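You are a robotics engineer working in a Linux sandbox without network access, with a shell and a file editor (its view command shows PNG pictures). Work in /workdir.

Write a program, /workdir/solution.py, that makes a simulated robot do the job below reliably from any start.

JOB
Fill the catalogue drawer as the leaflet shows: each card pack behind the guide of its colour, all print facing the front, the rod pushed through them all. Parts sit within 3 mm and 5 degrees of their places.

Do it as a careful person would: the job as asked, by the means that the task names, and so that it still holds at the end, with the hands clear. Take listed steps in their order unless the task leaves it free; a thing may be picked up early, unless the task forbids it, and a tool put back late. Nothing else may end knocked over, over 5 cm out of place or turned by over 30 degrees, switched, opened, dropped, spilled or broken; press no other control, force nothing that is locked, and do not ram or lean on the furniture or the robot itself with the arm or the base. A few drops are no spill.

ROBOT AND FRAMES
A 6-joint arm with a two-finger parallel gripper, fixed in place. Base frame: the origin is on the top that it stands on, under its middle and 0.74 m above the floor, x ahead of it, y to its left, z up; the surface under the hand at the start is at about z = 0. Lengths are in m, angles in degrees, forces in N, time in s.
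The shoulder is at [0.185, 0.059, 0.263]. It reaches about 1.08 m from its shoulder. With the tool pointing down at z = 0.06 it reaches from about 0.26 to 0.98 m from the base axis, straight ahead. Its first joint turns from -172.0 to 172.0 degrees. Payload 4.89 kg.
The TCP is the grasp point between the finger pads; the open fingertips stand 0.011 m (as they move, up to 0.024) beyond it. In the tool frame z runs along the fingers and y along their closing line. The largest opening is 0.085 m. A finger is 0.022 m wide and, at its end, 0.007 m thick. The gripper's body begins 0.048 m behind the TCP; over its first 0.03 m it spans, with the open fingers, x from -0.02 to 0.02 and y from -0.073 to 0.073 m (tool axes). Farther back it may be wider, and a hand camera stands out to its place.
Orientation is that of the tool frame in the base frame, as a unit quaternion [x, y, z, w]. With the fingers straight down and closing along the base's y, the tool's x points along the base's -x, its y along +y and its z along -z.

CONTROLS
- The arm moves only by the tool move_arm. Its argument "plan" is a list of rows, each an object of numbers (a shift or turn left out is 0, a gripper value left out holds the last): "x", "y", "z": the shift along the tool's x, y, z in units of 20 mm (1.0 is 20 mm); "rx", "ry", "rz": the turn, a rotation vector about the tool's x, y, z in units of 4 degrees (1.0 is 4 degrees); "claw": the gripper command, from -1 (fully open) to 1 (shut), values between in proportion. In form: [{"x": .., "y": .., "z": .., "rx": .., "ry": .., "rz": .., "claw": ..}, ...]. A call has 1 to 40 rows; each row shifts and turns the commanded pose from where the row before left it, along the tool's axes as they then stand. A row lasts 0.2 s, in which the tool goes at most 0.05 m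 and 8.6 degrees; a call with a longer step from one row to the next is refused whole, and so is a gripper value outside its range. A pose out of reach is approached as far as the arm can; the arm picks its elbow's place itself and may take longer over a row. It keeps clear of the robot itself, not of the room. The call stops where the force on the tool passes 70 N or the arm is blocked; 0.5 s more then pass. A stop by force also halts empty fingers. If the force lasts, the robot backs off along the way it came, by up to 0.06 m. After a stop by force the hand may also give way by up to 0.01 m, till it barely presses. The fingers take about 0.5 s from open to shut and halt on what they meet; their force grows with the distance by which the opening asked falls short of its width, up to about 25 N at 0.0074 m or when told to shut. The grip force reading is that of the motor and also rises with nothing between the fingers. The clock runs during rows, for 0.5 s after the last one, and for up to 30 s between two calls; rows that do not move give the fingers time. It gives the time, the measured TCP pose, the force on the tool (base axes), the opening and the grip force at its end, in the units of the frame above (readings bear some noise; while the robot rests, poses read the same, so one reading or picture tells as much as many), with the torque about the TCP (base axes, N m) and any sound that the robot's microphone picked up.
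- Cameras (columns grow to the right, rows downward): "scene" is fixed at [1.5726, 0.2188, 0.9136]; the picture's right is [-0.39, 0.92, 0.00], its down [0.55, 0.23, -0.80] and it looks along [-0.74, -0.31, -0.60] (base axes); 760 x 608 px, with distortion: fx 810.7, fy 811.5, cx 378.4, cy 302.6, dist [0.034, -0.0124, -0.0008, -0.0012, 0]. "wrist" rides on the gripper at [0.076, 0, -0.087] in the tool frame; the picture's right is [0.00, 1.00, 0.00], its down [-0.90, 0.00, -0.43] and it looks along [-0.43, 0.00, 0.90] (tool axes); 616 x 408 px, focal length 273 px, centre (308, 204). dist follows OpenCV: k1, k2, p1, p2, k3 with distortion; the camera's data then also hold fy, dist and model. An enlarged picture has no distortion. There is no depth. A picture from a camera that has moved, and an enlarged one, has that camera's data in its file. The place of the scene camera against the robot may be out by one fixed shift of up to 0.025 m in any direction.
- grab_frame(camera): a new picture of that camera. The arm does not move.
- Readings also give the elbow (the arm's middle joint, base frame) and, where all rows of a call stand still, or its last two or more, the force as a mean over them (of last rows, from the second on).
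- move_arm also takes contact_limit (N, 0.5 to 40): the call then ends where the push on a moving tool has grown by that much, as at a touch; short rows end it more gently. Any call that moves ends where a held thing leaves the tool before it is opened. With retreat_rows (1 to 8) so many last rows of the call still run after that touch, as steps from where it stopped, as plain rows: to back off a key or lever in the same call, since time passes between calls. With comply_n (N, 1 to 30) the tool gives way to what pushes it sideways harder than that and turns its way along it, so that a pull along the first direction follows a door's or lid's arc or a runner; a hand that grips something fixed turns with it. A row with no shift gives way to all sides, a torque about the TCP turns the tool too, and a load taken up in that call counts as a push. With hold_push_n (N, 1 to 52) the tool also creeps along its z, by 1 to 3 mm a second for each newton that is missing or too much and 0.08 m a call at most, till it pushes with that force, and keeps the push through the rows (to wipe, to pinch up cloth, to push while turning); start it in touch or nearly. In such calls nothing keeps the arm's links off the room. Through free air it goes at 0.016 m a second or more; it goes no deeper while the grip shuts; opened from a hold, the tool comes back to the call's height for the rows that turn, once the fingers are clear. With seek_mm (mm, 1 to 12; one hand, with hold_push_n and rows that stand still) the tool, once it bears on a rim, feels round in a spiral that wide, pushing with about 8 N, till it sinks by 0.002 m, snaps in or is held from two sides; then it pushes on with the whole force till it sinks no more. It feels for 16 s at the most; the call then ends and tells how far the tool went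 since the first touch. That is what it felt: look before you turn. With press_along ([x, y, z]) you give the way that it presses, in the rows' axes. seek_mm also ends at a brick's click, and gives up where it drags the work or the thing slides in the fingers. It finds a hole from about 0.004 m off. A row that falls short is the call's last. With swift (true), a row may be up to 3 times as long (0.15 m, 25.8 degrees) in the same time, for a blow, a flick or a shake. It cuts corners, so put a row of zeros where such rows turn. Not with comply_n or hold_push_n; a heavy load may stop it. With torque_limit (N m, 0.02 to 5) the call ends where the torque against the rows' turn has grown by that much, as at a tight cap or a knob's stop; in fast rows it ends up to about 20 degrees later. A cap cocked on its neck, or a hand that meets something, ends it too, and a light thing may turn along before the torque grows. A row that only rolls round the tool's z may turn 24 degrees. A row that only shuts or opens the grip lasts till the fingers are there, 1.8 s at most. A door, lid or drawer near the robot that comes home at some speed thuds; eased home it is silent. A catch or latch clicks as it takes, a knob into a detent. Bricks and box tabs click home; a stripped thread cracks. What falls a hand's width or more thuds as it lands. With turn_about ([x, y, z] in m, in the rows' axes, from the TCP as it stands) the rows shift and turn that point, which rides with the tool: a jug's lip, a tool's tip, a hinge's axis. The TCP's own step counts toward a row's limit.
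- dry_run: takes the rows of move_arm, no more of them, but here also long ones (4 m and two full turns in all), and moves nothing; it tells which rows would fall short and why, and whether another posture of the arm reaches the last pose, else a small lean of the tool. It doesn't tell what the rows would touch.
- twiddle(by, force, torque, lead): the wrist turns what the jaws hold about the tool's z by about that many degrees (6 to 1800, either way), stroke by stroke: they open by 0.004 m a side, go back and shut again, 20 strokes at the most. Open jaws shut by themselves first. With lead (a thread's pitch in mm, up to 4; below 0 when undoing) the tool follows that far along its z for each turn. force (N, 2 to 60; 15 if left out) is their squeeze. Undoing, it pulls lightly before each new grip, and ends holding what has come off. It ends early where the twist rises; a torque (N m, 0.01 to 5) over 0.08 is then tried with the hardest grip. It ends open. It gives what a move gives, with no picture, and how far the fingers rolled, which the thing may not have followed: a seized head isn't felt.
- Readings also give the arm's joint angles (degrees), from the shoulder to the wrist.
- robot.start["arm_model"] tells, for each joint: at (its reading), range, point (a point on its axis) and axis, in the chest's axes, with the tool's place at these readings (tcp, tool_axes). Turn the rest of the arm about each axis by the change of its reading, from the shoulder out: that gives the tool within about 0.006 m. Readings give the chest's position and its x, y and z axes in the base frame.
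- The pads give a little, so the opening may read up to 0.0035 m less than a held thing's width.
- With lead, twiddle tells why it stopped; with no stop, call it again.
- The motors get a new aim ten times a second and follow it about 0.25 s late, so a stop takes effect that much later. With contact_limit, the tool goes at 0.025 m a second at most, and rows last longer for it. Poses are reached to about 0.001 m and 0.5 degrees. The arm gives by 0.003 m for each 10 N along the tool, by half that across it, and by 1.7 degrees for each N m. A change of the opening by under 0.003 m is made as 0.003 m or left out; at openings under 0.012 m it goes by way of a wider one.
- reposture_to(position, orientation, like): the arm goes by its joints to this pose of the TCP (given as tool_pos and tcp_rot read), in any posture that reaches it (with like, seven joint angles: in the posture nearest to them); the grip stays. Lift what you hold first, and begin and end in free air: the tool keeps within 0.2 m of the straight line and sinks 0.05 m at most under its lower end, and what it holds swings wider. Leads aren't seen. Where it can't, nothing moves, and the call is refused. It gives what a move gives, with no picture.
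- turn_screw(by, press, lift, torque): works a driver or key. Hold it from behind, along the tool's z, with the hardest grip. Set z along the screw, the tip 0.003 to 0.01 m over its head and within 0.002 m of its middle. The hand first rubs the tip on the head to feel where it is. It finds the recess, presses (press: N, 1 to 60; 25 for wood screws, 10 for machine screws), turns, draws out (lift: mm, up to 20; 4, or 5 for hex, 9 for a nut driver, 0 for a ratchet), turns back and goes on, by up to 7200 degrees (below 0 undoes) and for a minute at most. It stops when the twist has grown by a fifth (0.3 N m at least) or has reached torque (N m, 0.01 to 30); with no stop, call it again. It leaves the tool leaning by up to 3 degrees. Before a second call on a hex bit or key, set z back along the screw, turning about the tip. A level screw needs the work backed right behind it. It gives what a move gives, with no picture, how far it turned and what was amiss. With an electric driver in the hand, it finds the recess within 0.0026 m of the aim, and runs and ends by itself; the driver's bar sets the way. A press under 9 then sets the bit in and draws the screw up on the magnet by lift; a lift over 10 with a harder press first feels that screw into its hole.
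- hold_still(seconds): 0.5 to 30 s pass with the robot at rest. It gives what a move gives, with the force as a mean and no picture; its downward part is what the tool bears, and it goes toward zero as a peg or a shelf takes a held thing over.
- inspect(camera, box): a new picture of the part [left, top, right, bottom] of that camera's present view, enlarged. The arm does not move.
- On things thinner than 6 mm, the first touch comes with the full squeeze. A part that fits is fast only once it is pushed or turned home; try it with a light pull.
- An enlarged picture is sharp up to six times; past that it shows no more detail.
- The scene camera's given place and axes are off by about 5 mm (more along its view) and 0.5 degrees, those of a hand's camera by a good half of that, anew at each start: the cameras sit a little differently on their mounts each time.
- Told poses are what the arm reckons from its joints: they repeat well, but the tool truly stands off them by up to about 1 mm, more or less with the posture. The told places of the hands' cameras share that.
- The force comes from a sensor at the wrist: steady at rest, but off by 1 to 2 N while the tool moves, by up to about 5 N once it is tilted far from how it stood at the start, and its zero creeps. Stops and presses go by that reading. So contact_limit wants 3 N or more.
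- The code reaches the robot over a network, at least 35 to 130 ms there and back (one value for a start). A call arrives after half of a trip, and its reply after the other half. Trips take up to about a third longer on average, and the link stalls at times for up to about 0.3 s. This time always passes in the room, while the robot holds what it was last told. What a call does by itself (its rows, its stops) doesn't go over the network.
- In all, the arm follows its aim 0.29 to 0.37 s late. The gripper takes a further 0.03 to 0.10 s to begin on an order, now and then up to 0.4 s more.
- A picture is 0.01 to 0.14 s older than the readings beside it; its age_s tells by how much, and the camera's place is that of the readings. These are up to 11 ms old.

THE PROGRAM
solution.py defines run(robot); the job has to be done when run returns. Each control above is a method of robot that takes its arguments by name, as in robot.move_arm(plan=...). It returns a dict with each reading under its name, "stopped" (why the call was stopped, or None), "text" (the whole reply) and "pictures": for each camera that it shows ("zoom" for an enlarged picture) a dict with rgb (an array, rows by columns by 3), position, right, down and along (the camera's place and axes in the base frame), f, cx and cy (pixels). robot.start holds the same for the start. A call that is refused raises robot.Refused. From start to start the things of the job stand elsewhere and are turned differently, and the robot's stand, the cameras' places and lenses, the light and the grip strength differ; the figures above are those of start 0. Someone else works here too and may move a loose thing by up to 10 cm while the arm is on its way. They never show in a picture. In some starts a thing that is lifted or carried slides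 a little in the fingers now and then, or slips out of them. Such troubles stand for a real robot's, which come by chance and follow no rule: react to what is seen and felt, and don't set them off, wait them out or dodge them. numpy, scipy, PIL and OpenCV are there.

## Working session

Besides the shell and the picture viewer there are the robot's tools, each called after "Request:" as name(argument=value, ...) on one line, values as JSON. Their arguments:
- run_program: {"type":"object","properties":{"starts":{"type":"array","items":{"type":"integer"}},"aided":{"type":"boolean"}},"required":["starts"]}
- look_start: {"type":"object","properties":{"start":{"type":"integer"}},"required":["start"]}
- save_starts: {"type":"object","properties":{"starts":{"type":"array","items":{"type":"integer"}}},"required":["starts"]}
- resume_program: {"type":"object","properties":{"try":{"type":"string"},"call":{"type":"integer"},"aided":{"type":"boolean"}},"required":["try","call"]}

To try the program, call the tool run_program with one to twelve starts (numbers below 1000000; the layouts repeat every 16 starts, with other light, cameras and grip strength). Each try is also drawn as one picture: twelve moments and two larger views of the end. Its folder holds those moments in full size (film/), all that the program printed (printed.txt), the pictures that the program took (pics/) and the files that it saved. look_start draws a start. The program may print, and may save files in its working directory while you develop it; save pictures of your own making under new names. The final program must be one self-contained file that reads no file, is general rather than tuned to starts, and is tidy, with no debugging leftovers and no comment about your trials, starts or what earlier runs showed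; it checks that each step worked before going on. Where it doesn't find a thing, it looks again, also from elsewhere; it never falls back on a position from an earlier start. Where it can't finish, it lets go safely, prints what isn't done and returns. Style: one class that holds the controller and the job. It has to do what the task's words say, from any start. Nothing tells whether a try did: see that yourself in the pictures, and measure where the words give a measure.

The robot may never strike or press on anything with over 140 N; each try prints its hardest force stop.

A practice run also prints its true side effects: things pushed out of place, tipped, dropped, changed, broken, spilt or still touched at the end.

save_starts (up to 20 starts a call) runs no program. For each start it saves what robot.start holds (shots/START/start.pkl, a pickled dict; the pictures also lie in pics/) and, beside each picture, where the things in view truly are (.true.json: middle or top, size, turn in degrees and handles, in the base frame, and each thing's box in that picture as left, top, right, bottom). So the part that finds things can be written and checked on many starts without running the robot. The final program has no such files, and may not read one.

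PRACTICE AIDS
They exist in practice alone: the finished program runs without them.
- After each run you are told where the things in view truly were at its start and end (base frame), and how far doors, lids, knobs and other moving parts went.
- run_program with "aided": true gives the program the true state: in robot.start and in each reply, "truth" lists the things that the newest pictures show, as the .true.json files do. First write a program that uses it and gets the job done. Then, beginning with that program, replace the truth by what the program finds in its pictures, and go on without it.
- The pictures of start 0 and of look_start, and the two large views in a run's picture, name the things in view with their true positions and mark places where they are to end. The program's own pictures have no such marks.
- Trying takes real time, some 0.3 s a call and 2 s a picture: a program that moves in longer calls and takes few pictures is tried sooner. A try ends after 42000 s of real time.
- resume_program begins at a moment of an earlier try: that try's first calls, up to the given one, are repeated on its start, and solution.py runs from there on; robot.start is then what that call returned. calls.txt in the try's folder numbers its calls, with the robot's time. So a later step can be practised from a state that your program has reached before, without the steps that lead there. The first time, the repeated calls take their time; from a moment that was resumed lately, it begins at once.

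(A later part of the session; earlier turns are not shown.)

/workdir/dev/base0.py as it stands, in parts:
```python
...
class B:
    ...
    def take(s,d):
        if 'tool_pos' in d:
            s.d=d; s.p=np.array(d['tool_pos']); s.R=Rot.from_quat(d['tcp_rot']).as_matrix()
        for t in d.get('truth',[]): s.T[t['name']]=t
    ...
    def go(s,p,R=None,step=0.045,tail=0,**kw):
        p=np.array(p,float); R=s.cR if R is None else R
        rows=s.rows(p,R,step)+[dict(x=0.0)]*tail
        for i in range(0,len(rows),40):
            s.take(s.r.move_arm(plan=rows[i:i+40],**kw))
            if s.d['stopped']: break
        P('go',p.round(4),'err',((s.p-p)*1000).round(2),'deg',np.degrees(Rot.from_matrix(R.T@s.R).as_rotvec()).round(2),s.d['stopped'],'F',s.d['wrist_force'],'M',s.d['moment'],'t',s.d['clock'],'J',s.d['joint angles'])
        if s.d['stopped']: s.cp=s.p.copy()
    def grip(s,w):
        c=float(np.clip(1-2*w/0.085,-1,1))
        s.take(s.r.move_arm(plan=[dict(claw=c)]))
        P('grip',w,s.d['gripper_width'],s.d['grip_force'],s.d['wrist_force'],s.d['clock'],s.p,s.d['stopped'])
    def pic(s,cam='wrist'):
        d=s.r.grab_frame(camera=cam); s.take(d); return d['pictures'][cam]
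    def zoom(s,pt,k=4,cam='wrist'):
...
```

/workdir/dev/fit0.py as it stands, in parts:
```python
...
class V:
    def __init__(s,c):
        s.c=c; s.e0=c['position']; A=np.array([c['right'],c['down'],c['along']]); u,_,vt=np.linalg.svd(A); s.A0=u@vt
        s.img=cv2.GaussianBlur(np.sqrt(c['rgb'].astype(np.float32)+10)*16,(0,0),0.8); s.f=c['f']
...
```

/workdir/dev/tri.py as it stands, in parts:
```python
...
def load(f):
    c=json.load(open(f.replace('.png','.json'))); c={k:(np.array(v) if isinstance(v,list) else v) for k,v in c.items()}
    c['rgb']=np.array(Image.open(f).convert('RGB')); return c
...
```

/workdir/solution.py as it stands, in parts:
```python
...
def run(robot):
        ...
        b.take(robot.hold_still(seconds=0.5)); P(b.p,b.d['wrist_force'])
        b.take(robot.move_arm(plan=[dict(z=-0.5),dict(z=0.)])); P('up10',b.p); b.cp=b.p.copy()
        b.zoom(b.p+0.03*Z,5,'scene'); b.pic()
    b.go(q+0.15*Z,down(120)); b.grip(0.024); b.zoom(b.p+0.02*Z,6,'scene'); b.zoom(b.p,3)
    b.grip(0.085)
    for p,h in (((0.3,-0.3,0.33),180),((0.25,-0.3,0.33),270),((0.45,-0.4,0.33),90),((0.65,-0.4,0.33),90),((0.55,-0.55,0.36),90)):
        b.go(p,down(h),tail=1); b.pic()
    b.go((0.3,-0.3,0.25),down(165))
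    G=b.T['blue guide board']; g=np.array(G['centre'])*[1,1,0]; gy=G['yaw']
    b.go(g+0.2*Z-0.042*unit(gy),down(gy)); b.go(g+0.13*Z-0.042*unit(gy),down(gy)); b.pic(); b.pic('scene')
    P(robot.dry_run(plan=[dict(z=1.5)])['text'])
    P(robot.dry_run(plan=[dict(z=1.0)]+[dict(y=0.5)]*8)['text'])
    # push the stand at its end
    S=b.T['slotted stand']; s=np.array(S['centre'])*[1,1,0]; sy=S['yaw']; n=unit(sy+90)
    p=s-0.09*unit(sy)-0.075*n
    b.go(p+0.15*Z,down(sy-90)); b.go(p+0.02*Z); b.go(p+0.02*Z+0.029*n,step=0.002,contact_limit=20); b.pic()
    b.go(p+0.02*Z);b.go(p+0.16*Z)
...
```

```bash
cd /workdir
mkdir -p src && cat > src/main.py <<'EOF'
"""Fill the catalogue drawer as its leaflet shows and push the rod through.

Things are found by their colour and outline, then measured by fitting the edges of a model to
enlarged pictures. Poses are 4x4 matrices in the base frame; lengths are in m, angles in degrees.
A thing's frame has x along its length and z up. Print faces -y; the drawer's front and the
rod's knob are at +x.
"""
import itertools
from types import SimpleNamespace

import cv2
import numpy as np
from numpy.linalg import inv, norm
from scipy.optimize import linear_sum_assignment
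from scipy.spatial.transform import Rotation

# ---------------------------------------------------------------------------------- geometry


def frames(steps):
    """Poses from rows of (x, y, z, rx, ry, rz): a shift and a rotation vector."""
    steps = np.asarray(steps, float)
    poses = np.tile(np.eye(4), (len(steps), 1, 1))
    poses[:, :3, :3] = Rotation.from_rotvec(np.radians(steps[:, 3:])).as_matrix()
    poses[:, :3, 3] = steps[:, :3]
    return poses


def frame(x=0, y=0, z=0, rx=0, ry=0, rz=0):
    return frames([(x, y, z, rx, ry, rz)])[0]


def between(first, second):
    """The (x, y, z, rx, ry, rz) that leads from one pose to another, in the first one's axes."""
    step = inv(first) @ second
    return np.r_[step[:3, 3], np.degrees(Rotation.from_matrix(step[:3, :3]).as_rotvec())]


def apply(pose, points):
    return np.asarray(points, float) @ pose[:3, :3].T + pose[:3, 3]


def apply_all(poses, points):
    return np.asarray(points, float) @ poses[:, :3, :3].transpose(0, 2, 1) + poses[:, None, :3, 3]


def raised(pose, height):
    return frame(z=height) @ pose


def heading(pose):
    return np.degrees(np.arctan2(pose[1, 0], pose[0, 0]))


def unit(vectors):
    return vectors / np.maximum(norm(vectors, axis=-1, keepdims=True), 1e-12)


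def boxes_mm(*extents):
    """Boxes as (lower corner, upper corner), from (x0, x1, y0, y1, z0, z1) in mm."""
    return np.sort(np.array(extents, float).reshape(-1, 3, 2)).transpose(0, 2, 1) / 1000


def corners(box):
    return np.array(list(itertools.product(*box.T)))


def box_distance(points, boxes):
    """Signed distance from each point to the nearest box."""
    out = np.maximum(boxes[:, 0] - points[..., None, :], points[..., None, :] - boxes[:, 1])
    return (norm(np.maximum(out, 0), axis=-1) + np.minimum(out.max(-1), 0)).min(-1)


def behind(points, eye, boxes):
    """Which points the boxes hide from the eye."""
    ray = (eye - points)[:, None]
    ray = np.where(abs(ray) < 1e-9, 1e-9, ray)
    first = (boxes[:, 0] + 2e-5 - points[:, None]) / ray
    second = (boxes[:, 1] - 2e-5 - points[:, None]) / ray
    enter, leave = np.minimum(first, second).max(2), np.maximum(first, second).min(2)
    return ((leave > enter) & (leave > 1e-4) & (enter < 1)).any(1)


# ------------------------------------------------------------------------------------ shapes


def solid(boxes, spacing):
    """A union of boxes, with short pieces of its creases as (x, y, z, radius) at both ends."""
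    starts, axes = [], []
    for (low, high), axis, i, j in itertools.product(boxes, range(3), (0, 1), (0, 1)):
        count = max(1, round((high - low)[axis] / spacing))
        for share in (np.arange(count) + 0.5) / count:
            starts.append(low + (high - low) * np.roll([share, i, j], axis))
            axes.append(axis)
    starts, axes, eye = np.array(starts), np.array(axes), np.eye(3)
    filled = sum(box_distance(starts + 5e-5 * (i * eye[axes - 1] + j * eye[axes - 2]), boxes) < 0
                 for i in (-1, 1) for j in (-1, 1))
    crease = filled % 2 == 1
    starts = np.c_[starts, np.zeros(len(starts))][crease]
    return SimpleNamespace(boxes=boxes, starts=starts, ends=starts + 1e-3 * np.eye(4)[axes[crease]],
                           bounds=np.array([boxes[:, 0].min(0), boxes[:, 1].max(0)]))


def turned(boxes, *sections):
    """A shape that is round about x, from sections (x0, radius0, x1, radius1, pieces) in mm."""
    starts, ends = [], []
    for (x0, r0, x1, r1, count), side in itertools.product(sections, (-1, 1)):
        first, last = np.array([[x0, 0, 0, side * r0], [x1, 0, 0, side * r1]]) / 1000
        for share in (np.arange(count) + 0.5) / count:
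            starts.append(first + share * (last - first))
            ends.append(starts[-1] + 1e-3 * unit(last - first))
    return SimpleNamespace(boxes=boxes, starts=np.array(starts), ends=np.array(ends),
                           bounds=np.array([boxes[:, 0].min(0), boxes[:, 1].max(0)]))


def patch(length, width, place, gap=0.009):
    """Points on a flat rectangle and on a ring round it, to be matched with a colour."""
    along, across = np.linspace(-0.45, 0.45, 7) * length, np.linspace(-0.35, 0.35, 3) * width
    ring = [(x, side * (width / 2 + gap), 0) for x in along for side in (-1, 1)]
    ring += [(side * (length / 2 + gap), y, 0) for y in across for side in (-1, 1)]
    return SimpleNamespace(inside=apply(place, [(x, y, 0) for x in along for y in across]),
                           ring=apply(place, ring), middle=place[:3, 3],
                           cell=np.clip(width / 5, 0.004, 0.025))


# The leaflet's steps fill the drawer from its back to its front in this order.
ORDER = ("orange", "white", "blue", "yellow", "pink", "green")
TAB = dict(orange=0.0425, white=0.0, blue=-0.0425, yellow=0.0425, pink=0.0, green=-0.0425)
PITCH = 0.033
GROOVES = -0.0765 + PITCH * np.arange(6)
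FLOOR, RIM, FRONT_TOP, FRONT_FACE, HOLE_HEIGHT = 0.007, 0.0523, 0.088, 0.1102, 0.019
PACK_HEIGHT, BOARD_HEIGHT, TAB_HEIGHT = 0.075, 0.076, 0.096
ROD_TIP, ROD_COLLAR, ROD_END = -0.126, 0.101, 0.126
ROD_IN_CRADLE = frame(x=-0.02, z=0.0225)
SLOTS = [frame(x, y, 0.005) for x in (-0.08, 0.08) for y in (-0.03, 0, 0.03)]
PAGE = frame(z=0.135, rx=59.5)

SEATS = {"rod": frame(x=FRONT_FACE - ROD_COLLAR, z=HOLE_HEIGHT)}
SEATS.update({f"{c} pack": frame(x - PITCH / 2, 0, FLOOR, rz=90) for c, x in zip(ORDER, GROOVES)})
SEATS.update({f"{c} guide": frame(x, 0, FLOOR, rz=90) for c, x in zip(ORDER, GROOVES)})


def drawer_boxes():
    breaks = np.r_[-108, (1000 * GROOVES[:, None] + [-2.1, 2.1]).ravel(), 94.4].reshape(-1, 2)
    ribs = [(x0, x1, 64 * side, 68 * side, 7, 52.3) for x0, x1 in breaks for side in (-1, 1)]
    return boxes_mm((-118, -108, -73, 73, 0, 52.3), (94.4, 110.2, -77, 77, 0, 88),
                    (-108, 94.4, -68, 68, 0, 7), (-108, 94.4, 68, 73, 0, 52.3),
                    (-108, 94.4, -73, -68, 0, 52.3), *ribs)


SHAPES = {
    "drawer": solid(drawer_boxes(), 0.005),
    "stand": solid(boxes_mm((-156, 156, -45, 45, 0, 22)), 0.005),
    "cradle": solid(boxes_mm((-85, 85, -18, 18, 0, 8),
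                             *[(64 * i, 76 * i, 3 * j, 12 * j, 8, 26)
                               for i in (-1, 1) for j in (-1, 1)]), 0.004),
    "rod": turned(boxes_mm((-118, 101, -1.7, 1.7, -1.7, 1.7), (110, 126, -6, 6, -6, 6)),
                  (-126, 0.4, -118.5, 2.5, 6), (-118, 2.5, 99, 2.5, 55), (102, 5, 106, 5, 2),
                  (107, 5.5, 110, 8.5, 3), (111, 8.7, 123, 8.7, 5)),
}
SHAPES.update({f"{c} pack": solid(boxes_mm((-62.5, 62.5, -12, 12, 0, 75)), 0.003) for c in ORDER})
SHAPES.update({f"{c} guide": solid(boxes_mm((-67, 67, -1.5, 1.5, 0, 76),
                                            (1e3 * x - 21, 1e3 * x + 21, -1.5, 1.5, 76, 96)), 0.003)
               for c, x in TAB.items()})
LEAFLET_BOXES = boxes_mm((-210, 210, -152, 152, -100, 0))

PATCHES = {
    "drawer": patch(0.228, 0.148, frame(x=-0.004, z=RIM), 0.014),
    "stand": patch(0.312, 0.09, frame(z=0.022), 0.012),
    "cradle": patch(0.17, 0.036, frame(z=0.008)),
    "leaflet": patch(0.42, 0.3, PAGE, 0.02),
    "pack": patch(0.125, 0.024, frame(z=PACK_HEIGHT)),
}

# Colours, with the table taken as grey of brightness 1:
# hue, hue tolerance, least and most saturation, least brightness.
COLOURS = {
    "orange pack": (27, 12, 0.35, 1.1, 1.45), "orange guide": (17, 8, 0.62, 1.1, 0.4),
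    "white pack": (0, 360, -1, 0.14, 1.4), "white guide": (0, 360, -1, 0.16, 1.25),
    "blue pack": (216, 20, 0.19, 1.1, 0.9), "blue guide": (220, 20, 0.45, 1.1, 0.4),
    "yellow pack": (53, 11, 0.3, 1.1, 1.1), "yellow guide": (47, 9, 0.6, 1.1, 0.5),
    "pink pack": (342, 22, 0.14, 1.1, 1.25), "pink guide": (340, 18, 0.42, 1.1, 0.5),
    "green pack": (128, 35, 0.15, 1.1, 0.9), "green guide": (138, 30, 0.33, 1.1, 0.3),
    "drawer": (0, 360, 0.2, 1.1, 0.2), "stand": (0, 360, 0.25, 1.1, 0.2),
    "cradle": (36, 16, 0.25, 1.1, 0.5), "leaflet": (0, 360, -1, 0.12, 1.3),
}

# ------------------------------------------------------------------------------------- robot

FINGERTIP = 0.0238
DOWN = frame(rx=180)
SHOULDER = np.array([0.06, 0, 0.263])
UPPER_ARM, FOREARM, WRIST_SIDE, WRIST_AHEAD, WRIST_TO_TCP = 0.425, 0.392, 0.1333, 0.0997, 0.242
ROBOT_BOXES = boxes_mm((-150, 155, -215, 150, 55, 100), (-130, 140, -110, 110, 0, 200),
                       (-120, -60, -198, -138, 100, 900))
# Spheres (x, y, z, radius) round the gripper's body, its camera and the last link.
HAND_SPHERES = np.array([(0, 0, -80, 35), (0, 42, -62, 22), (0, -42, -62, 22), (-35, 0, -72, 26),
                         (78, 0, -98, 24), (0, 0, -125, 45), (0, 0, -180, 45),
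                         (0, 0, -242, 52)]) / 1000


def hand_boxes(opening):
    """What the gripper hides from a camera, in the tool frame."""
    half = 500 * opening
    tip = np.interp(half, [12, 30, 42.5], [24, 19, 11])
    fingers = [box for side in (-1, 1) for box in (
        (-12.5, 12.5, side * (half + 0.1), side * (half + 16), tip - 50, tip + 1),
        (-21, 21, side * min(half - 2, 22), side * (half + 50), -75, tip - 40))]
    return boxes_mm((-40, 30, -42, 42, -300, -68), (-55, -20, -25, 25, -110, -48), *fingers)


def posture(poses):
    """First joint, elbow bend, last joint and spheres round the wrist, for tool poses."""
    along, across = poses[:, :3, 2], poses[:, :3, 0]
    wrist = poses[:, :3, 3] - WRIST_TO_TCP * along - SHOULDER
    radius = np.maximum(norm(wrist[:, :2], axis=1), WRIST_SIDE)
    first = np.arctan2(wrist[:, 1], wrist[:, 0]) - np.arcsin(WRIST_SIDE / radius)
    side = np.c_[-np.sin(first), np.cos(first), 0 * first]
    back = unit(np.cross(side, along))
    forearm_end = wrist + WRIST_AHEAD * back - WRIST_SIDE * side
    cosine = ((forearm_end ** 2).sum(1) - UPPER_ARM ** 2 - FOREARM ** 2) / (2 * UPPER_ARM * FOREARM)
    last = np.arctan2((np.cross(back, across) * along).sum(1), (back * across).sum(1))
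    spheres = SHOULDER + np.stack([forearm_end + d * side for d in (-0.01, 0.06, WRIST_SIDE)], 1)
    return SimpleNamespace(first=np.degrees(first), last=np.degrees(last), spheres=spheres,
                           elbow=np.degrees(np.arccos(np.clip(cosine, -1, 1))))


def reachable(*poses):
    joints = posture(np.array(poses))
    return bool(((joints.elbow > 17) & (joints.elbow < 162.5) & (abs(joints.last) < 171)).all())


def sweep(start, goal, pace=0.045):
    """Poses along a straight line, turning the way that keeps the last joint in its range."""
    joints = posture(np.array([start, goal]))
    spin = np.diff(joints.first - joints.last)[0]
    rest = between(frame(rz=spin) @ start, goal)[3:]
    shift = goal[:3, 3] - start[:3, 3]
    turn_pace = min(8.0, 400 * pace)
    count = int(np.ceil(max(norm(shift) / pace, (abs(spin) + norm(rest)) / turn_pace, 0.5)))
    share = np.arange(1, count + 1)[:, None] / count
    poses = frames(share * [0, 0, 0, 0, 0, spin]) @ start @ frames(share * np.r_[0, 0, 0, rest])
    poses[:, :3, 3] = start[:3, 3] + share * shift
    return poses


# ---------------------------------------------------------------------------------- pictures


def project(view, points):
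    """Pixels of points that are given in the camera's axes."""
    return points[..., :2] / np.maximum(points[..., 2:], 1e-3) * view.focal + view.centre


def in_picture(view, pixels, margin):
    return ((pixels > margin) & (pixels < view.size - 1 - margin)).all(-1)


def sample(image, pixels):
    return cv2.remap(image, pixels.astype(np.float32), None, cv2.INTER_LINEAR,
                     borderMode=cv2.BORDER_REPLICATE)


def find_edges(view, pixels, tangents, span):
    """For each piece of a model's edge: how far aside the picture's edge lies, and its strength."""
    normals = tangents @ [[0, 1], [-1, 0]]
    steps = 0.5 * np.arange(-np.ceil(2 * span) - 2, np.ceil(2 * span) + 3)
    line = pixels[:, None] + steps[:, None] * normals[:, None]
    profile = sum(sample(view.image, line + d * tangents[:, None]) for d in (-1.5, 0, 1.5)) / 3
    slope = norm(profile[:, 2:] - profile[:, :-2], axis=2)
    before, peak, after = slope[:, :-2], slope[:, 1:-1], slope[:, 2:]
    steps = steps[2:-2]
    merit = ((peak >= after) & (peak > before)) * np.sqrt(peak) * np.exp(-0.5 * (steps / span) ** 2)
    best = np.arange(len(pixels)), merit.argmax(1)
    bend = np.minimum(before[best] - 2 * peak[best] + after[best], -1e-6)
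    offsets = steps[best[1]] + np.clip(0.25 * (before[best] - after[best]) / bend, -0.5, 0.5)
    return offsets, normals, peak[best] * (merit[best] > 0)


def colour_map(view, grey, name):
    """How well each pixel has a thing's colour (0 to 1); NaN on the robot's dark parts."""
    hue, saturation, value = cv2.split(cv2.cvtColor(view.rgb / grey, cv2.COLOR_RGB2HSV))
    middle, tolerance, least, most, brightness = COLOURS[name]
    margin = np.minimum.reduce([(tolerance - abs((hue - middle + 180) % 360 - 180)) / 6,
                                (saturation - least) / 0.08, (most - saturation) / 0.08,
                                (value / brightness - 1) / 0.2])
    return np.where((value < 0.55) & (saturation < 0.25), np.nan, np.clip(margin + 0.5, 0, 1))


class DrawerJob:
    """The arm's controller, what it knows of the table, and the steps of the job."""

    def __init__(self, robot):
        self.robot = robot
        self.random = np.random.default_rng(0)
        self.read(robot.start)
        self.aim = self.tool
        self.mounts = {"wrist": np.eye(4), "scene": np.eye(4)}
        self.lenses = {name: self.as_view(name, robot.start["pictures"][name])
                       for name in self.mounts}
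        self.camera_in_tool = inv(self.tool) @ self.lenses["wrist"].told
        self.grey = {}
        self.poses = {}
        self.leaflet = None
        self.seated = []
        self.held = None
        self.in_hand = None

    # ------------------------------------------------------------------------------- motion

    def read(self, reply):
        self.tool = np.eye(4)
        self.tool[:3, :3] = Rotation.from_quat(reply["tcp_rot"]).as_matrix()
        self.tool[:3, 3] = reply["tool_pos"]
        self.opening = reply["gripper_width"]
        self.force = np.array(reply["wrist_force"])

    def follow(self, path, **options):
        """Run through the poses; tell whether the arm got to the end without a stop."""
        for begin in range(0, len(path), 39):
            poses = np.array([self.aim, *path[begin:begin + 39]])
            rows = [between(a, b) / [0.02, 0.02, 0.02, 4, 4, 4] for a, b in zip(poses, poses[1:])]
            plan = [dict(zip(("x", "y", "z", "rx", "ry", "rz"), map(float, row))) for row in rows]
            reply = self.robot.move_arm(plan=plan + [{"x": 0.0}], **options)
            self.read(reply)
            self.aim = poses[-1]
            miss = between(self.aim, self.tool)
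            if reply["stopped"] or norm(miss[:3]) > 0.008 or norm(miss[3:]) > 3:
                self.aim = self.tool
                return False
            # The commanded pose isn't told: let its estimate drift toward the readings.
            if norm(self.force) < 5:
                self.aim = self.aim @ frame(*0.25 * miss)
        return True

    def move(self, goal, pace=0.045, **options):
        return self.follow(sweep(self.aim, goal, pace), **options)

    def feel(self, legs, limit=4):
        """Go through (pose, pace) legs, ending at a touch; tell whether nothing was touched."""
        starts = [self.aim] + [pose for pose, _ in legs]
        path = np.concatenate([sweep(a, b, pace) for a, (b, pace) in zip(starts, legs)])
        return self.follow(path, contact_limit=limit)

    def grip(self, opening):
        self.read(self.robot.move_arm(plan=[{"claw": float(np.clip(1 - opening / 0.0425, -1, 1))}]))

    def obstacles(self, ignore=()):
        found = [(np.eye(4), ROBOT_BOXES)]
        if self.leaflet is not None:
            found.append((self.leaflet @ PAGE, LEAFLET_BOXES))
        return found + [(pose, SHAPES[name].boxes[:5]) for name, pose in self.poses.items()
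                        if name != self.held and name not in ignore]

    def room(self, points, ignore=()):
        """Distance from each point to the nearest known thing."""
        return np.min([box_distance(apply(inv(pose), points), boxes)
                       for pose, boxes in self.obstacles(ignore)], axis=0)

    def clearance(self, poses, ignore=(), opening=None):
        """For each tool pose, the room left round the wrist, the hand and what it holds."""
        half = (self.opening if opening is None else opening) / 2
        fingers = [(x, side * (half + r), z, r) for side in (-1, 1) for x in (-0.007, 0.007)
                   for z, r in ((0.02, 0.004), (0.009, 0.007), (-0.008, 0.007), (-0.028, 0.013))]
        spheres = np.r_[HAND_SPHERES, fingers]
        if self.held:
            outline = SHAPES[self.held].starts
            outline = outline[::len(outline) // 40]
            spheres = np.r_[spheres, np.c_[apply(self.in_hand, outline[:, :3]), abs(outline[:, 3])]]
        centres = np.concatenate([apply_all(poses, spheres[:, :3]), posture(poses).spheres], axis=1)
        return (self.room(centres, ignore) - np.r_[spheres[:, 3], 0.05, 0.05, 0.05]).min(1)

    def route(self, goal):
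        """A short path to the goal that keeps clear of what is known."""
        def through(detours):
            stops = [self.aim] + [frame(*shift) @ line[int(share * (len(line) - 1))]
                                  for share, shift in zip((0.15, 0.5, 0.85), detours)] + [goal]
            return list(zip(stops, stops[1:]))

        def rate(legs):
            poses = np.concatenate([sweep(a, b, 0.015) for a, b in legs])
            if not reachable(*poses[len(poses) // 10:]):
                return np.inf, -1
            gaps = self.clearance(poses)
            length = norm(np.diff(poses[:, :3, 3], axis=0), axis=1).sum()
            return length + 0.3 * (np.maximum(1 - gaps / 0.02, 0) ** 3).sum(), gaps.min()

        line = sweep(self.aim, goal, 0.01)
        best, detours = [(self.aim, goal)], np.zeros((3, 3))
        cost, gap = rate(best)
        wanted = min(0.018, self.clearance(np.array([self.aim, goal])).min() - 0.002)
        for trial in range(400):
            if gap >= wanted and trial % 80 == 0:
                break
            shake = self.random.normal(size=(3, 3)) + self.random.normal(size=3)
            other = detours + shake * self.random.choice([0.008, 0.02, 0.05])
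            other[:, 2] = abs(other[:, 2])
            rating = rate(through(other))
            if rating[0] < cost:
                (cost, gap), best, detours = rating, through(other), other
        if gap < min(wanted, 0.001):
            raise RuntimeError("there is no clear way for the arm")
        return np.concatenate([sweep(a, b, 0.035 if self.held else 0.045) for a, b in best])

    def travel(self, goal):
        if not self.follow(self.route(goal)):
            raise RuntimeError("the arm was stopped on its way")

    def rise(self, height, pace=0.02):
        """Go straight up till the TCP is at that height, drawing in where the reach ends."""
        goal = raised(self.aim, max(height - self.aim[2, 3], 0))
        return self.move(self.within_reach(goal), pace)

    @staticmethod
    def within_reach(pose):
        """The pose, shifted toward or away from the robot as far as the elbow needs."""
        outward = unit((pose[:3, 3] - SHOULDER) * [1, 1, 0])
        for _ in range(100):
            elbow = posture(pose[None]).elbow[0]
            if 18 < elbow < 162:
                break
            pose = frame(*0.004 * outward * np.sign(elbow - 90)) @ pose
        return pose

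    # --------------------------------------------------------------------------- perception

    def as_view(self, camera, picture):
        told = np.eye(4)
        axes = np.array([picture["right"], picture["down"], picture["along"]]).T
        told[:3, :3] = Rotation.from_matrix(axes).as_matrix()
        told[:3, 3] = picture["position"]
        rgb = cv2.GaussianBlur(np.asarray(picture["rgb"], np.float32), (0, 0), 0.7)
        return SimpleNamespace(camera=camera, told=told, focal=picture["f"], rgb=rgb,
                               centre=np.array([picture["cx"], picture["cy"]]) - 0.5,
                               size=np.array(rgb.shape[1::-1]), image=16 * np.sqrt(rgb + 10),
                               tool=self.tool, hand=hand_boxes(self.opening))

    def eye(self, view):
        return view.told @ self.mounts[view.camera]

    def wide_view(self):
        return self.as_view("wrist", self.robot.grab_frame(camera="wrist")["pictures"]["wrist"])

    def close_view(self, camera, points, margin=0.015):
        """An enlarged picture that takes in the points."""
        lens = self.lenses[camera]
        told = lens.told if camera == "scene" else self.tool @ self.camera_in_tool
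        local = apply(inv(told @ self.mounts[camera]), points)
        pixels = np.clip(project(lens, local), 0, lens.size)
        extent = np.ptp(pixels, axis=0) + 2 * margin * lens.focal / abs(local[:, 2].mean())
        half = lens.size / 2 * np.clip((extent / lens.size).max(), 1 / 6, 0.9)
        middle = np.clip((pixels.min(0) + pixels.max(0)) / 2, half, lens.size - half)
        box = [int(round(v)) for v in (*middle - half, *middle + half)]
        return self.as_view(camera, self.robot.inspect(camera=camera, box=box)["pictures"]["zoom"])

    def outline(self, name):
        return apply(self.poses[name], corners(SHAPES[name].bounds))

    def hidden(self, view, points, name, pose):
        """Which points are covered by the hand, by the thing itself or by its neighbours."""
        eye = self.eye(view)[:3, 3]
        covers = [(view.tool, view.hand), (pose, SHAPES[name].boxes), (np.eye(4), ROBOT_BOXES)]
        covers += [(other, SHAPES[key].boxes) for key, other in self.poses.items()
                   if key != name and norm(other[:2, 3] - pose[:2, 3]) < 0.35]
        return np.any([behind(apply(inv(at), points), apply(inv(at), eye), boxes)
                       for at, boxes in covers], axis=0)

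    def visible_edges(self, view, name, pose):
        """Both ends of the pieces of a thing's edges that the view shows, in the thing's frame."""
        shape, to_camera = SHAPES[name], inv(self.eye(view)) @ pose
        aside = unit(np.cross([1, 0, 0], inv(to_camera)[:3, 3]))
        starts, ends = (p[:, :3] + p[:, 3:] * aside for p in (shape.starts, shape.ends))
        local = apply(to_camera, starts)
        slant = norm(np.cross(unit(local), unit(apply(to_camera, ends) - local)), axis=1)
        shown = in_picture(view, project(view, local), 4) & (slant > 0.35)
        shown[shown] = ~self.hidden(view, apply(pose, starts[shown]), name, pose)
        return starts[shown], ends[shown]

    def fit(self, views, name, pose, spread, spans, edges=None, mount_spread=None):
        """Pull a model's edges onto those in the views, searching as wide as each span in turn.

        spread tells how far each of the pose's six numbers may be off. With mount_spread the
        camera's place on its mount is fitted too. Gives the pose and the share of edges found.
        """
        free = np.r_[spread, np.zeros(6) if mount_spread is None else mount_spread]
        total, match = np.zeros(12), 0.0
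        edges = edges or [self.visible_edges(view, name, pose) for view in views]
        for span in spans:
            normal, pull, found = np.eye(12), -total, []
            for view, (starts, ends) in zip(views, edges):
                if not len(starts):
                    continue
                to_camera = inv(self.eye(view)) @ pose
                local = apply(to_camera, starts)
                pixels = project(view, local)
                tangents = unit(project(view, apply(to_camera, ends)) - pixels)
                scale = np.maximum(local[:, 2], 0.02) / view.focal
                width = max(span / scale.mean(), 2)
                offsets, normals, strength = find_edges(view, pixels, tangents, width)
                noise = np.hypot(0.4, 0.00015 / scale)
                clear = np.clip(strength / 2 - 0.5, 0, 1)
                found.append(clear * np.exp(-0.125 * (offsets / noise) ** 2))
                weights = clear / (1 + (offsets / np.maximum(noise, width / 4)) ** 2) ** 2
                weights *= min(1, 40 / len(starts)) / (noise * scale) ** 2
                plane = np.c_[normals, -(normals * (pixels - view.centre)).sum(1) / view.focal]
                own = plane @ to_camera[:3, :3]
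                slopes = free * np.c_[own, np.radians(np.cross(starts, own)),
                                      -plane, -np.radians(np.cross(local, plane))]
                normal = normal + slopes.T @ (weights[:, None] * slopes)
                pull = pull + slopes.T @ (weights * offsets * scale)
            step = np.linalg.solve(normal, pull)
            total = total + step
            pose = pose @ frame(*(free * step)[:6])
            if mount_spread is not None:
                self.mounts[views[0].camera] = self.mounts[views[0].camera] @ frame(*(free * step)[6:])
            match = sum(map(np.sum, found)) / max(sum(map(len, found)), 20)
        return pose, match

    def measure(self, views, name, guess, spread, tries=12):
        """The best of several fits that begin round the guess."""
        edges = [self.visible_edges(view, name, guess) for view in views]
        fits = [self.fit(views, name, guess, spread, (0.0015, 0.001, 0.001), edges)]
        for shake in self.random.normal(size=(tries, 6)) * np.linspace(0, 1.3, tries)[:, None]:
            fits.append(self.fit(views, name, guess @ frame(*shake * spread), spread,
                                 (0.006, 0.004, 0.003, 0.002, 0.001, 0.001), edges))
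        best = max(fits, key=lambda result: result[1])[0]
        return self.fit(views, name, best, spread, (0.001, 0.001, 0.001))

    def colours_at(self, views, maps, points):
        """The colour maps' values at the points: one layer for each view, NaN where unseen."""
        layers = []
        for view, values in zip(views, maps):
            pixels = project(view, apply(inv(self.eye(view)), points))
            column, row = np.moveaxis(np.clip(pixels + 0.5, 0, view.size - 1).astype(int), -1, 0)
            layers.append(np.where(in_picture(view, pixels, 0), values[row, column], np.nan))
        return np.array(layers)

    def coloured(self, views, maps, points):
        layers = self.colours_at(views, maps, points)
        return np.nansum(layers, axis=0) / (np.isfinite(layers).sum(0) + 0.05)

    def search(self, views, name, face, middle, extent, keep_out=()):
        """Where on the table a face of the thing's colour is, with other colours round it."""
        def rate(places):
            poses = frames(places) @ frame(*-face.middle[:2])
            ring = np.fmin.reduce(self.colours_at(views, maps, apply_all(poses, face.ring)))
            inside = self.coloured(views, maps, apply_all(poses, face.inside))
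            return inside.mean(1) - np.nan_to_num(ring, nan=0.5).mean(1)

        maps = [colour_map(view, self.grey[view.camera], name) for view in views]
        axes = [np.arange(c - e, c + e, face.cell) for c, e in zip(middle, extent)]
        cells = np.array(list(itertools.product(*axes, face.middle[2:])))
        merit = self.coloured(views, maps, cells)
        for pose, boxes in keep_out:
            merit[box_distance(apply(inv(pose), cells), boxes) < 0.005] = 0
        cells = cells[np.argsort(-merit)[:np.clip((merit > 0.45).sum(), 1, 1500)]]
        places = np.array([(x, y, 0, 0, 0, yaw) for x, y, _ in cells for yaw in range(0, 360, 10)])
        scores = np.concatenate([rate(part) for part in np.array_split(places, 12)])
        for size in (1, 0.6, 0.3):
            places = np.repeat(places[np.argsort(-scores)[:20]], 40, axis=0)
            places += self.random.normal(size=places.shape) * size * [face.cell, face.cell, 0, 0, 0, 5]
            scores = rate(places)
        return frame(*places[scores.argmax()]) @ frame(*-face.middle[:2]), scores.max()
EOF
python3 - <<'EOF'
import sys,pickle;sys.path.insert(0,'/workdir/src')
from main import *
np.set_printoptions(suppress=True,precision=4,linewidth=200)
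for s in range(16):
    d=pickle.load(open(f'/workdir/shots/{s}/start.pkl','rb'))
    j=DrawerJob(SimpleNamespace(start=d)); t=j.lenses['scene'].told; p=posture(j.tool[None])
    print(s,j.camera_in_tool[:3,3],j.camera_in_tool[:3,2],(t[:3,3]-t[:3,2]*t[2,3]/t[2,2])[:2],(t[:3,3]-t[:3,2]*(t[2,3]-.08)/t[2,2])[:2],np.r_[p.first,p.elbow,p.last].round(1)-np.array(d['joint angles'])[[0,3,6]])
print({k:len(v.starts) for k,v in SHAPES.items()})
EOF
```

```text
0 [ 0.0776 -0.0003 -0.0863] [-0.4292  0.0028  0.9032] [ 0.438  -0.2557] [ 0.5373 -0.2141] [0.1 0.  0.1]
1 [ 0.0774 -0.0001 -0.0863] [-0.4301  0.0004  0.9028] [ 0.5115 -0.2558] [ 0.5957 -0.2136] [0. 0. 0.]
2 [ 0.0777  0.     -0.0863] [-0.4289  0.0004  0.9034] [ 0.5272 -0.323 ] [ 0.5736 -0.2615] [ 0.1 -0.1  0.1]
3 [ 0.0777  0.0002 -0.0864] [-0.4298  0.0001  0.9029] [ 0.3856 -0.2268] [ 0.4662 -0.1892] [ 0.1 -0.1  0.1]
4 [ 0.0775 -0.0003 -0.0862] [-0.4309  0.0006  0.9024] [ 0.4808 -0.3402] [ 0.575  -0.2692] [ 0.1 -0.1  0.1]
5 [ 0.0775  0.0001 -0.0864] [-0.4311  0.0006  0.9023] [ 0.4817 -0.4148] [ 0.5708 -0.3497] [0.1 0.  0.1]
6 [ 0.0775 -0.0004 -0.0866] [-0.4293  0.0002  0.9032] [ 0.5759 -0.2528] [ 0.6185 -0.2127] [ 0.  -0.1  0. ]
7 [ 0.0776  0.0001 -0.0866] [-0.4299  0.0002  0.9029] [ 0.4239 -0.3545] [ 0.5093 -0.3064] [0.1 0.  0.1]
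8 [ 0.0774 -0.0004 -0.0863] [-0.4304 -0.0011  0.9026] [ 0.3551 -0.296 ] [ 0.4588 -0.2597] [ 0.1 -0.1  0.1]
9 [ 0.0775  0.     -0.0865] [-0.4286  0.0014  0.9035] [ 0.4731 -0.3411] [ 0.5501 -0.2941] [ 0.  -0.1  0.1]
10 [ 0.0775  0.0001 -0.0865] [-0.4317 -0.002   0.902 ] [ 0.4364 -0.2685] [ 0.509  -0.2485] [ 0.1 -0.1  0.1]
11 [ 0.0777  0.     -0.0863] [-0.4307 -0.0001  0.9025] [ 0.5392 -0.3188] [ 0.57   -0.2803] [ 0.1 -0.1  0.1]
12 [ 0.0777 -0.0001 -0.0867] [-0.4295 -0.0017  0.9031] [ 0.516 -0.332] [ 0.5594 -0.2955] [ 0.1 -0.1  0.1]
13 [ 0.0774 -0.     -0.0866] [-0.4312 -0.0005  0.9023] [ 0.4186 -0.3572] [ 0.5264 -0.2998] [ 0.1 -0.1  0.1]
14 [ 0.0775 -0.0002 -0.0865] [-0.4308  0.0017  0.9024] [ 0.4486 -0.2893] [ 0.5213 -0.2687] [0.1 0.  0.1]
15 [ 0.0775 -0.0003 -0.0863] [-0.432   0.0001  0.9019] [ 0.482  -0.2641] [ 0.5645 -0.2291] [0.1 0.  0.1]
{'drawer': 1212, 'stand': 336, 'cradle': 356, 'rod': 142, 'orange pack': 300, 'white pack': 300, 'blue pack': 300, 'yellow pack': 300, 'pink pack': 300, 'green pack': 300, 'orange guide': 316, 'white guide': 314, 'blue guide': 316, 'yellow guide': 316, 'pink guide': 314, 'green guide': 316}
```

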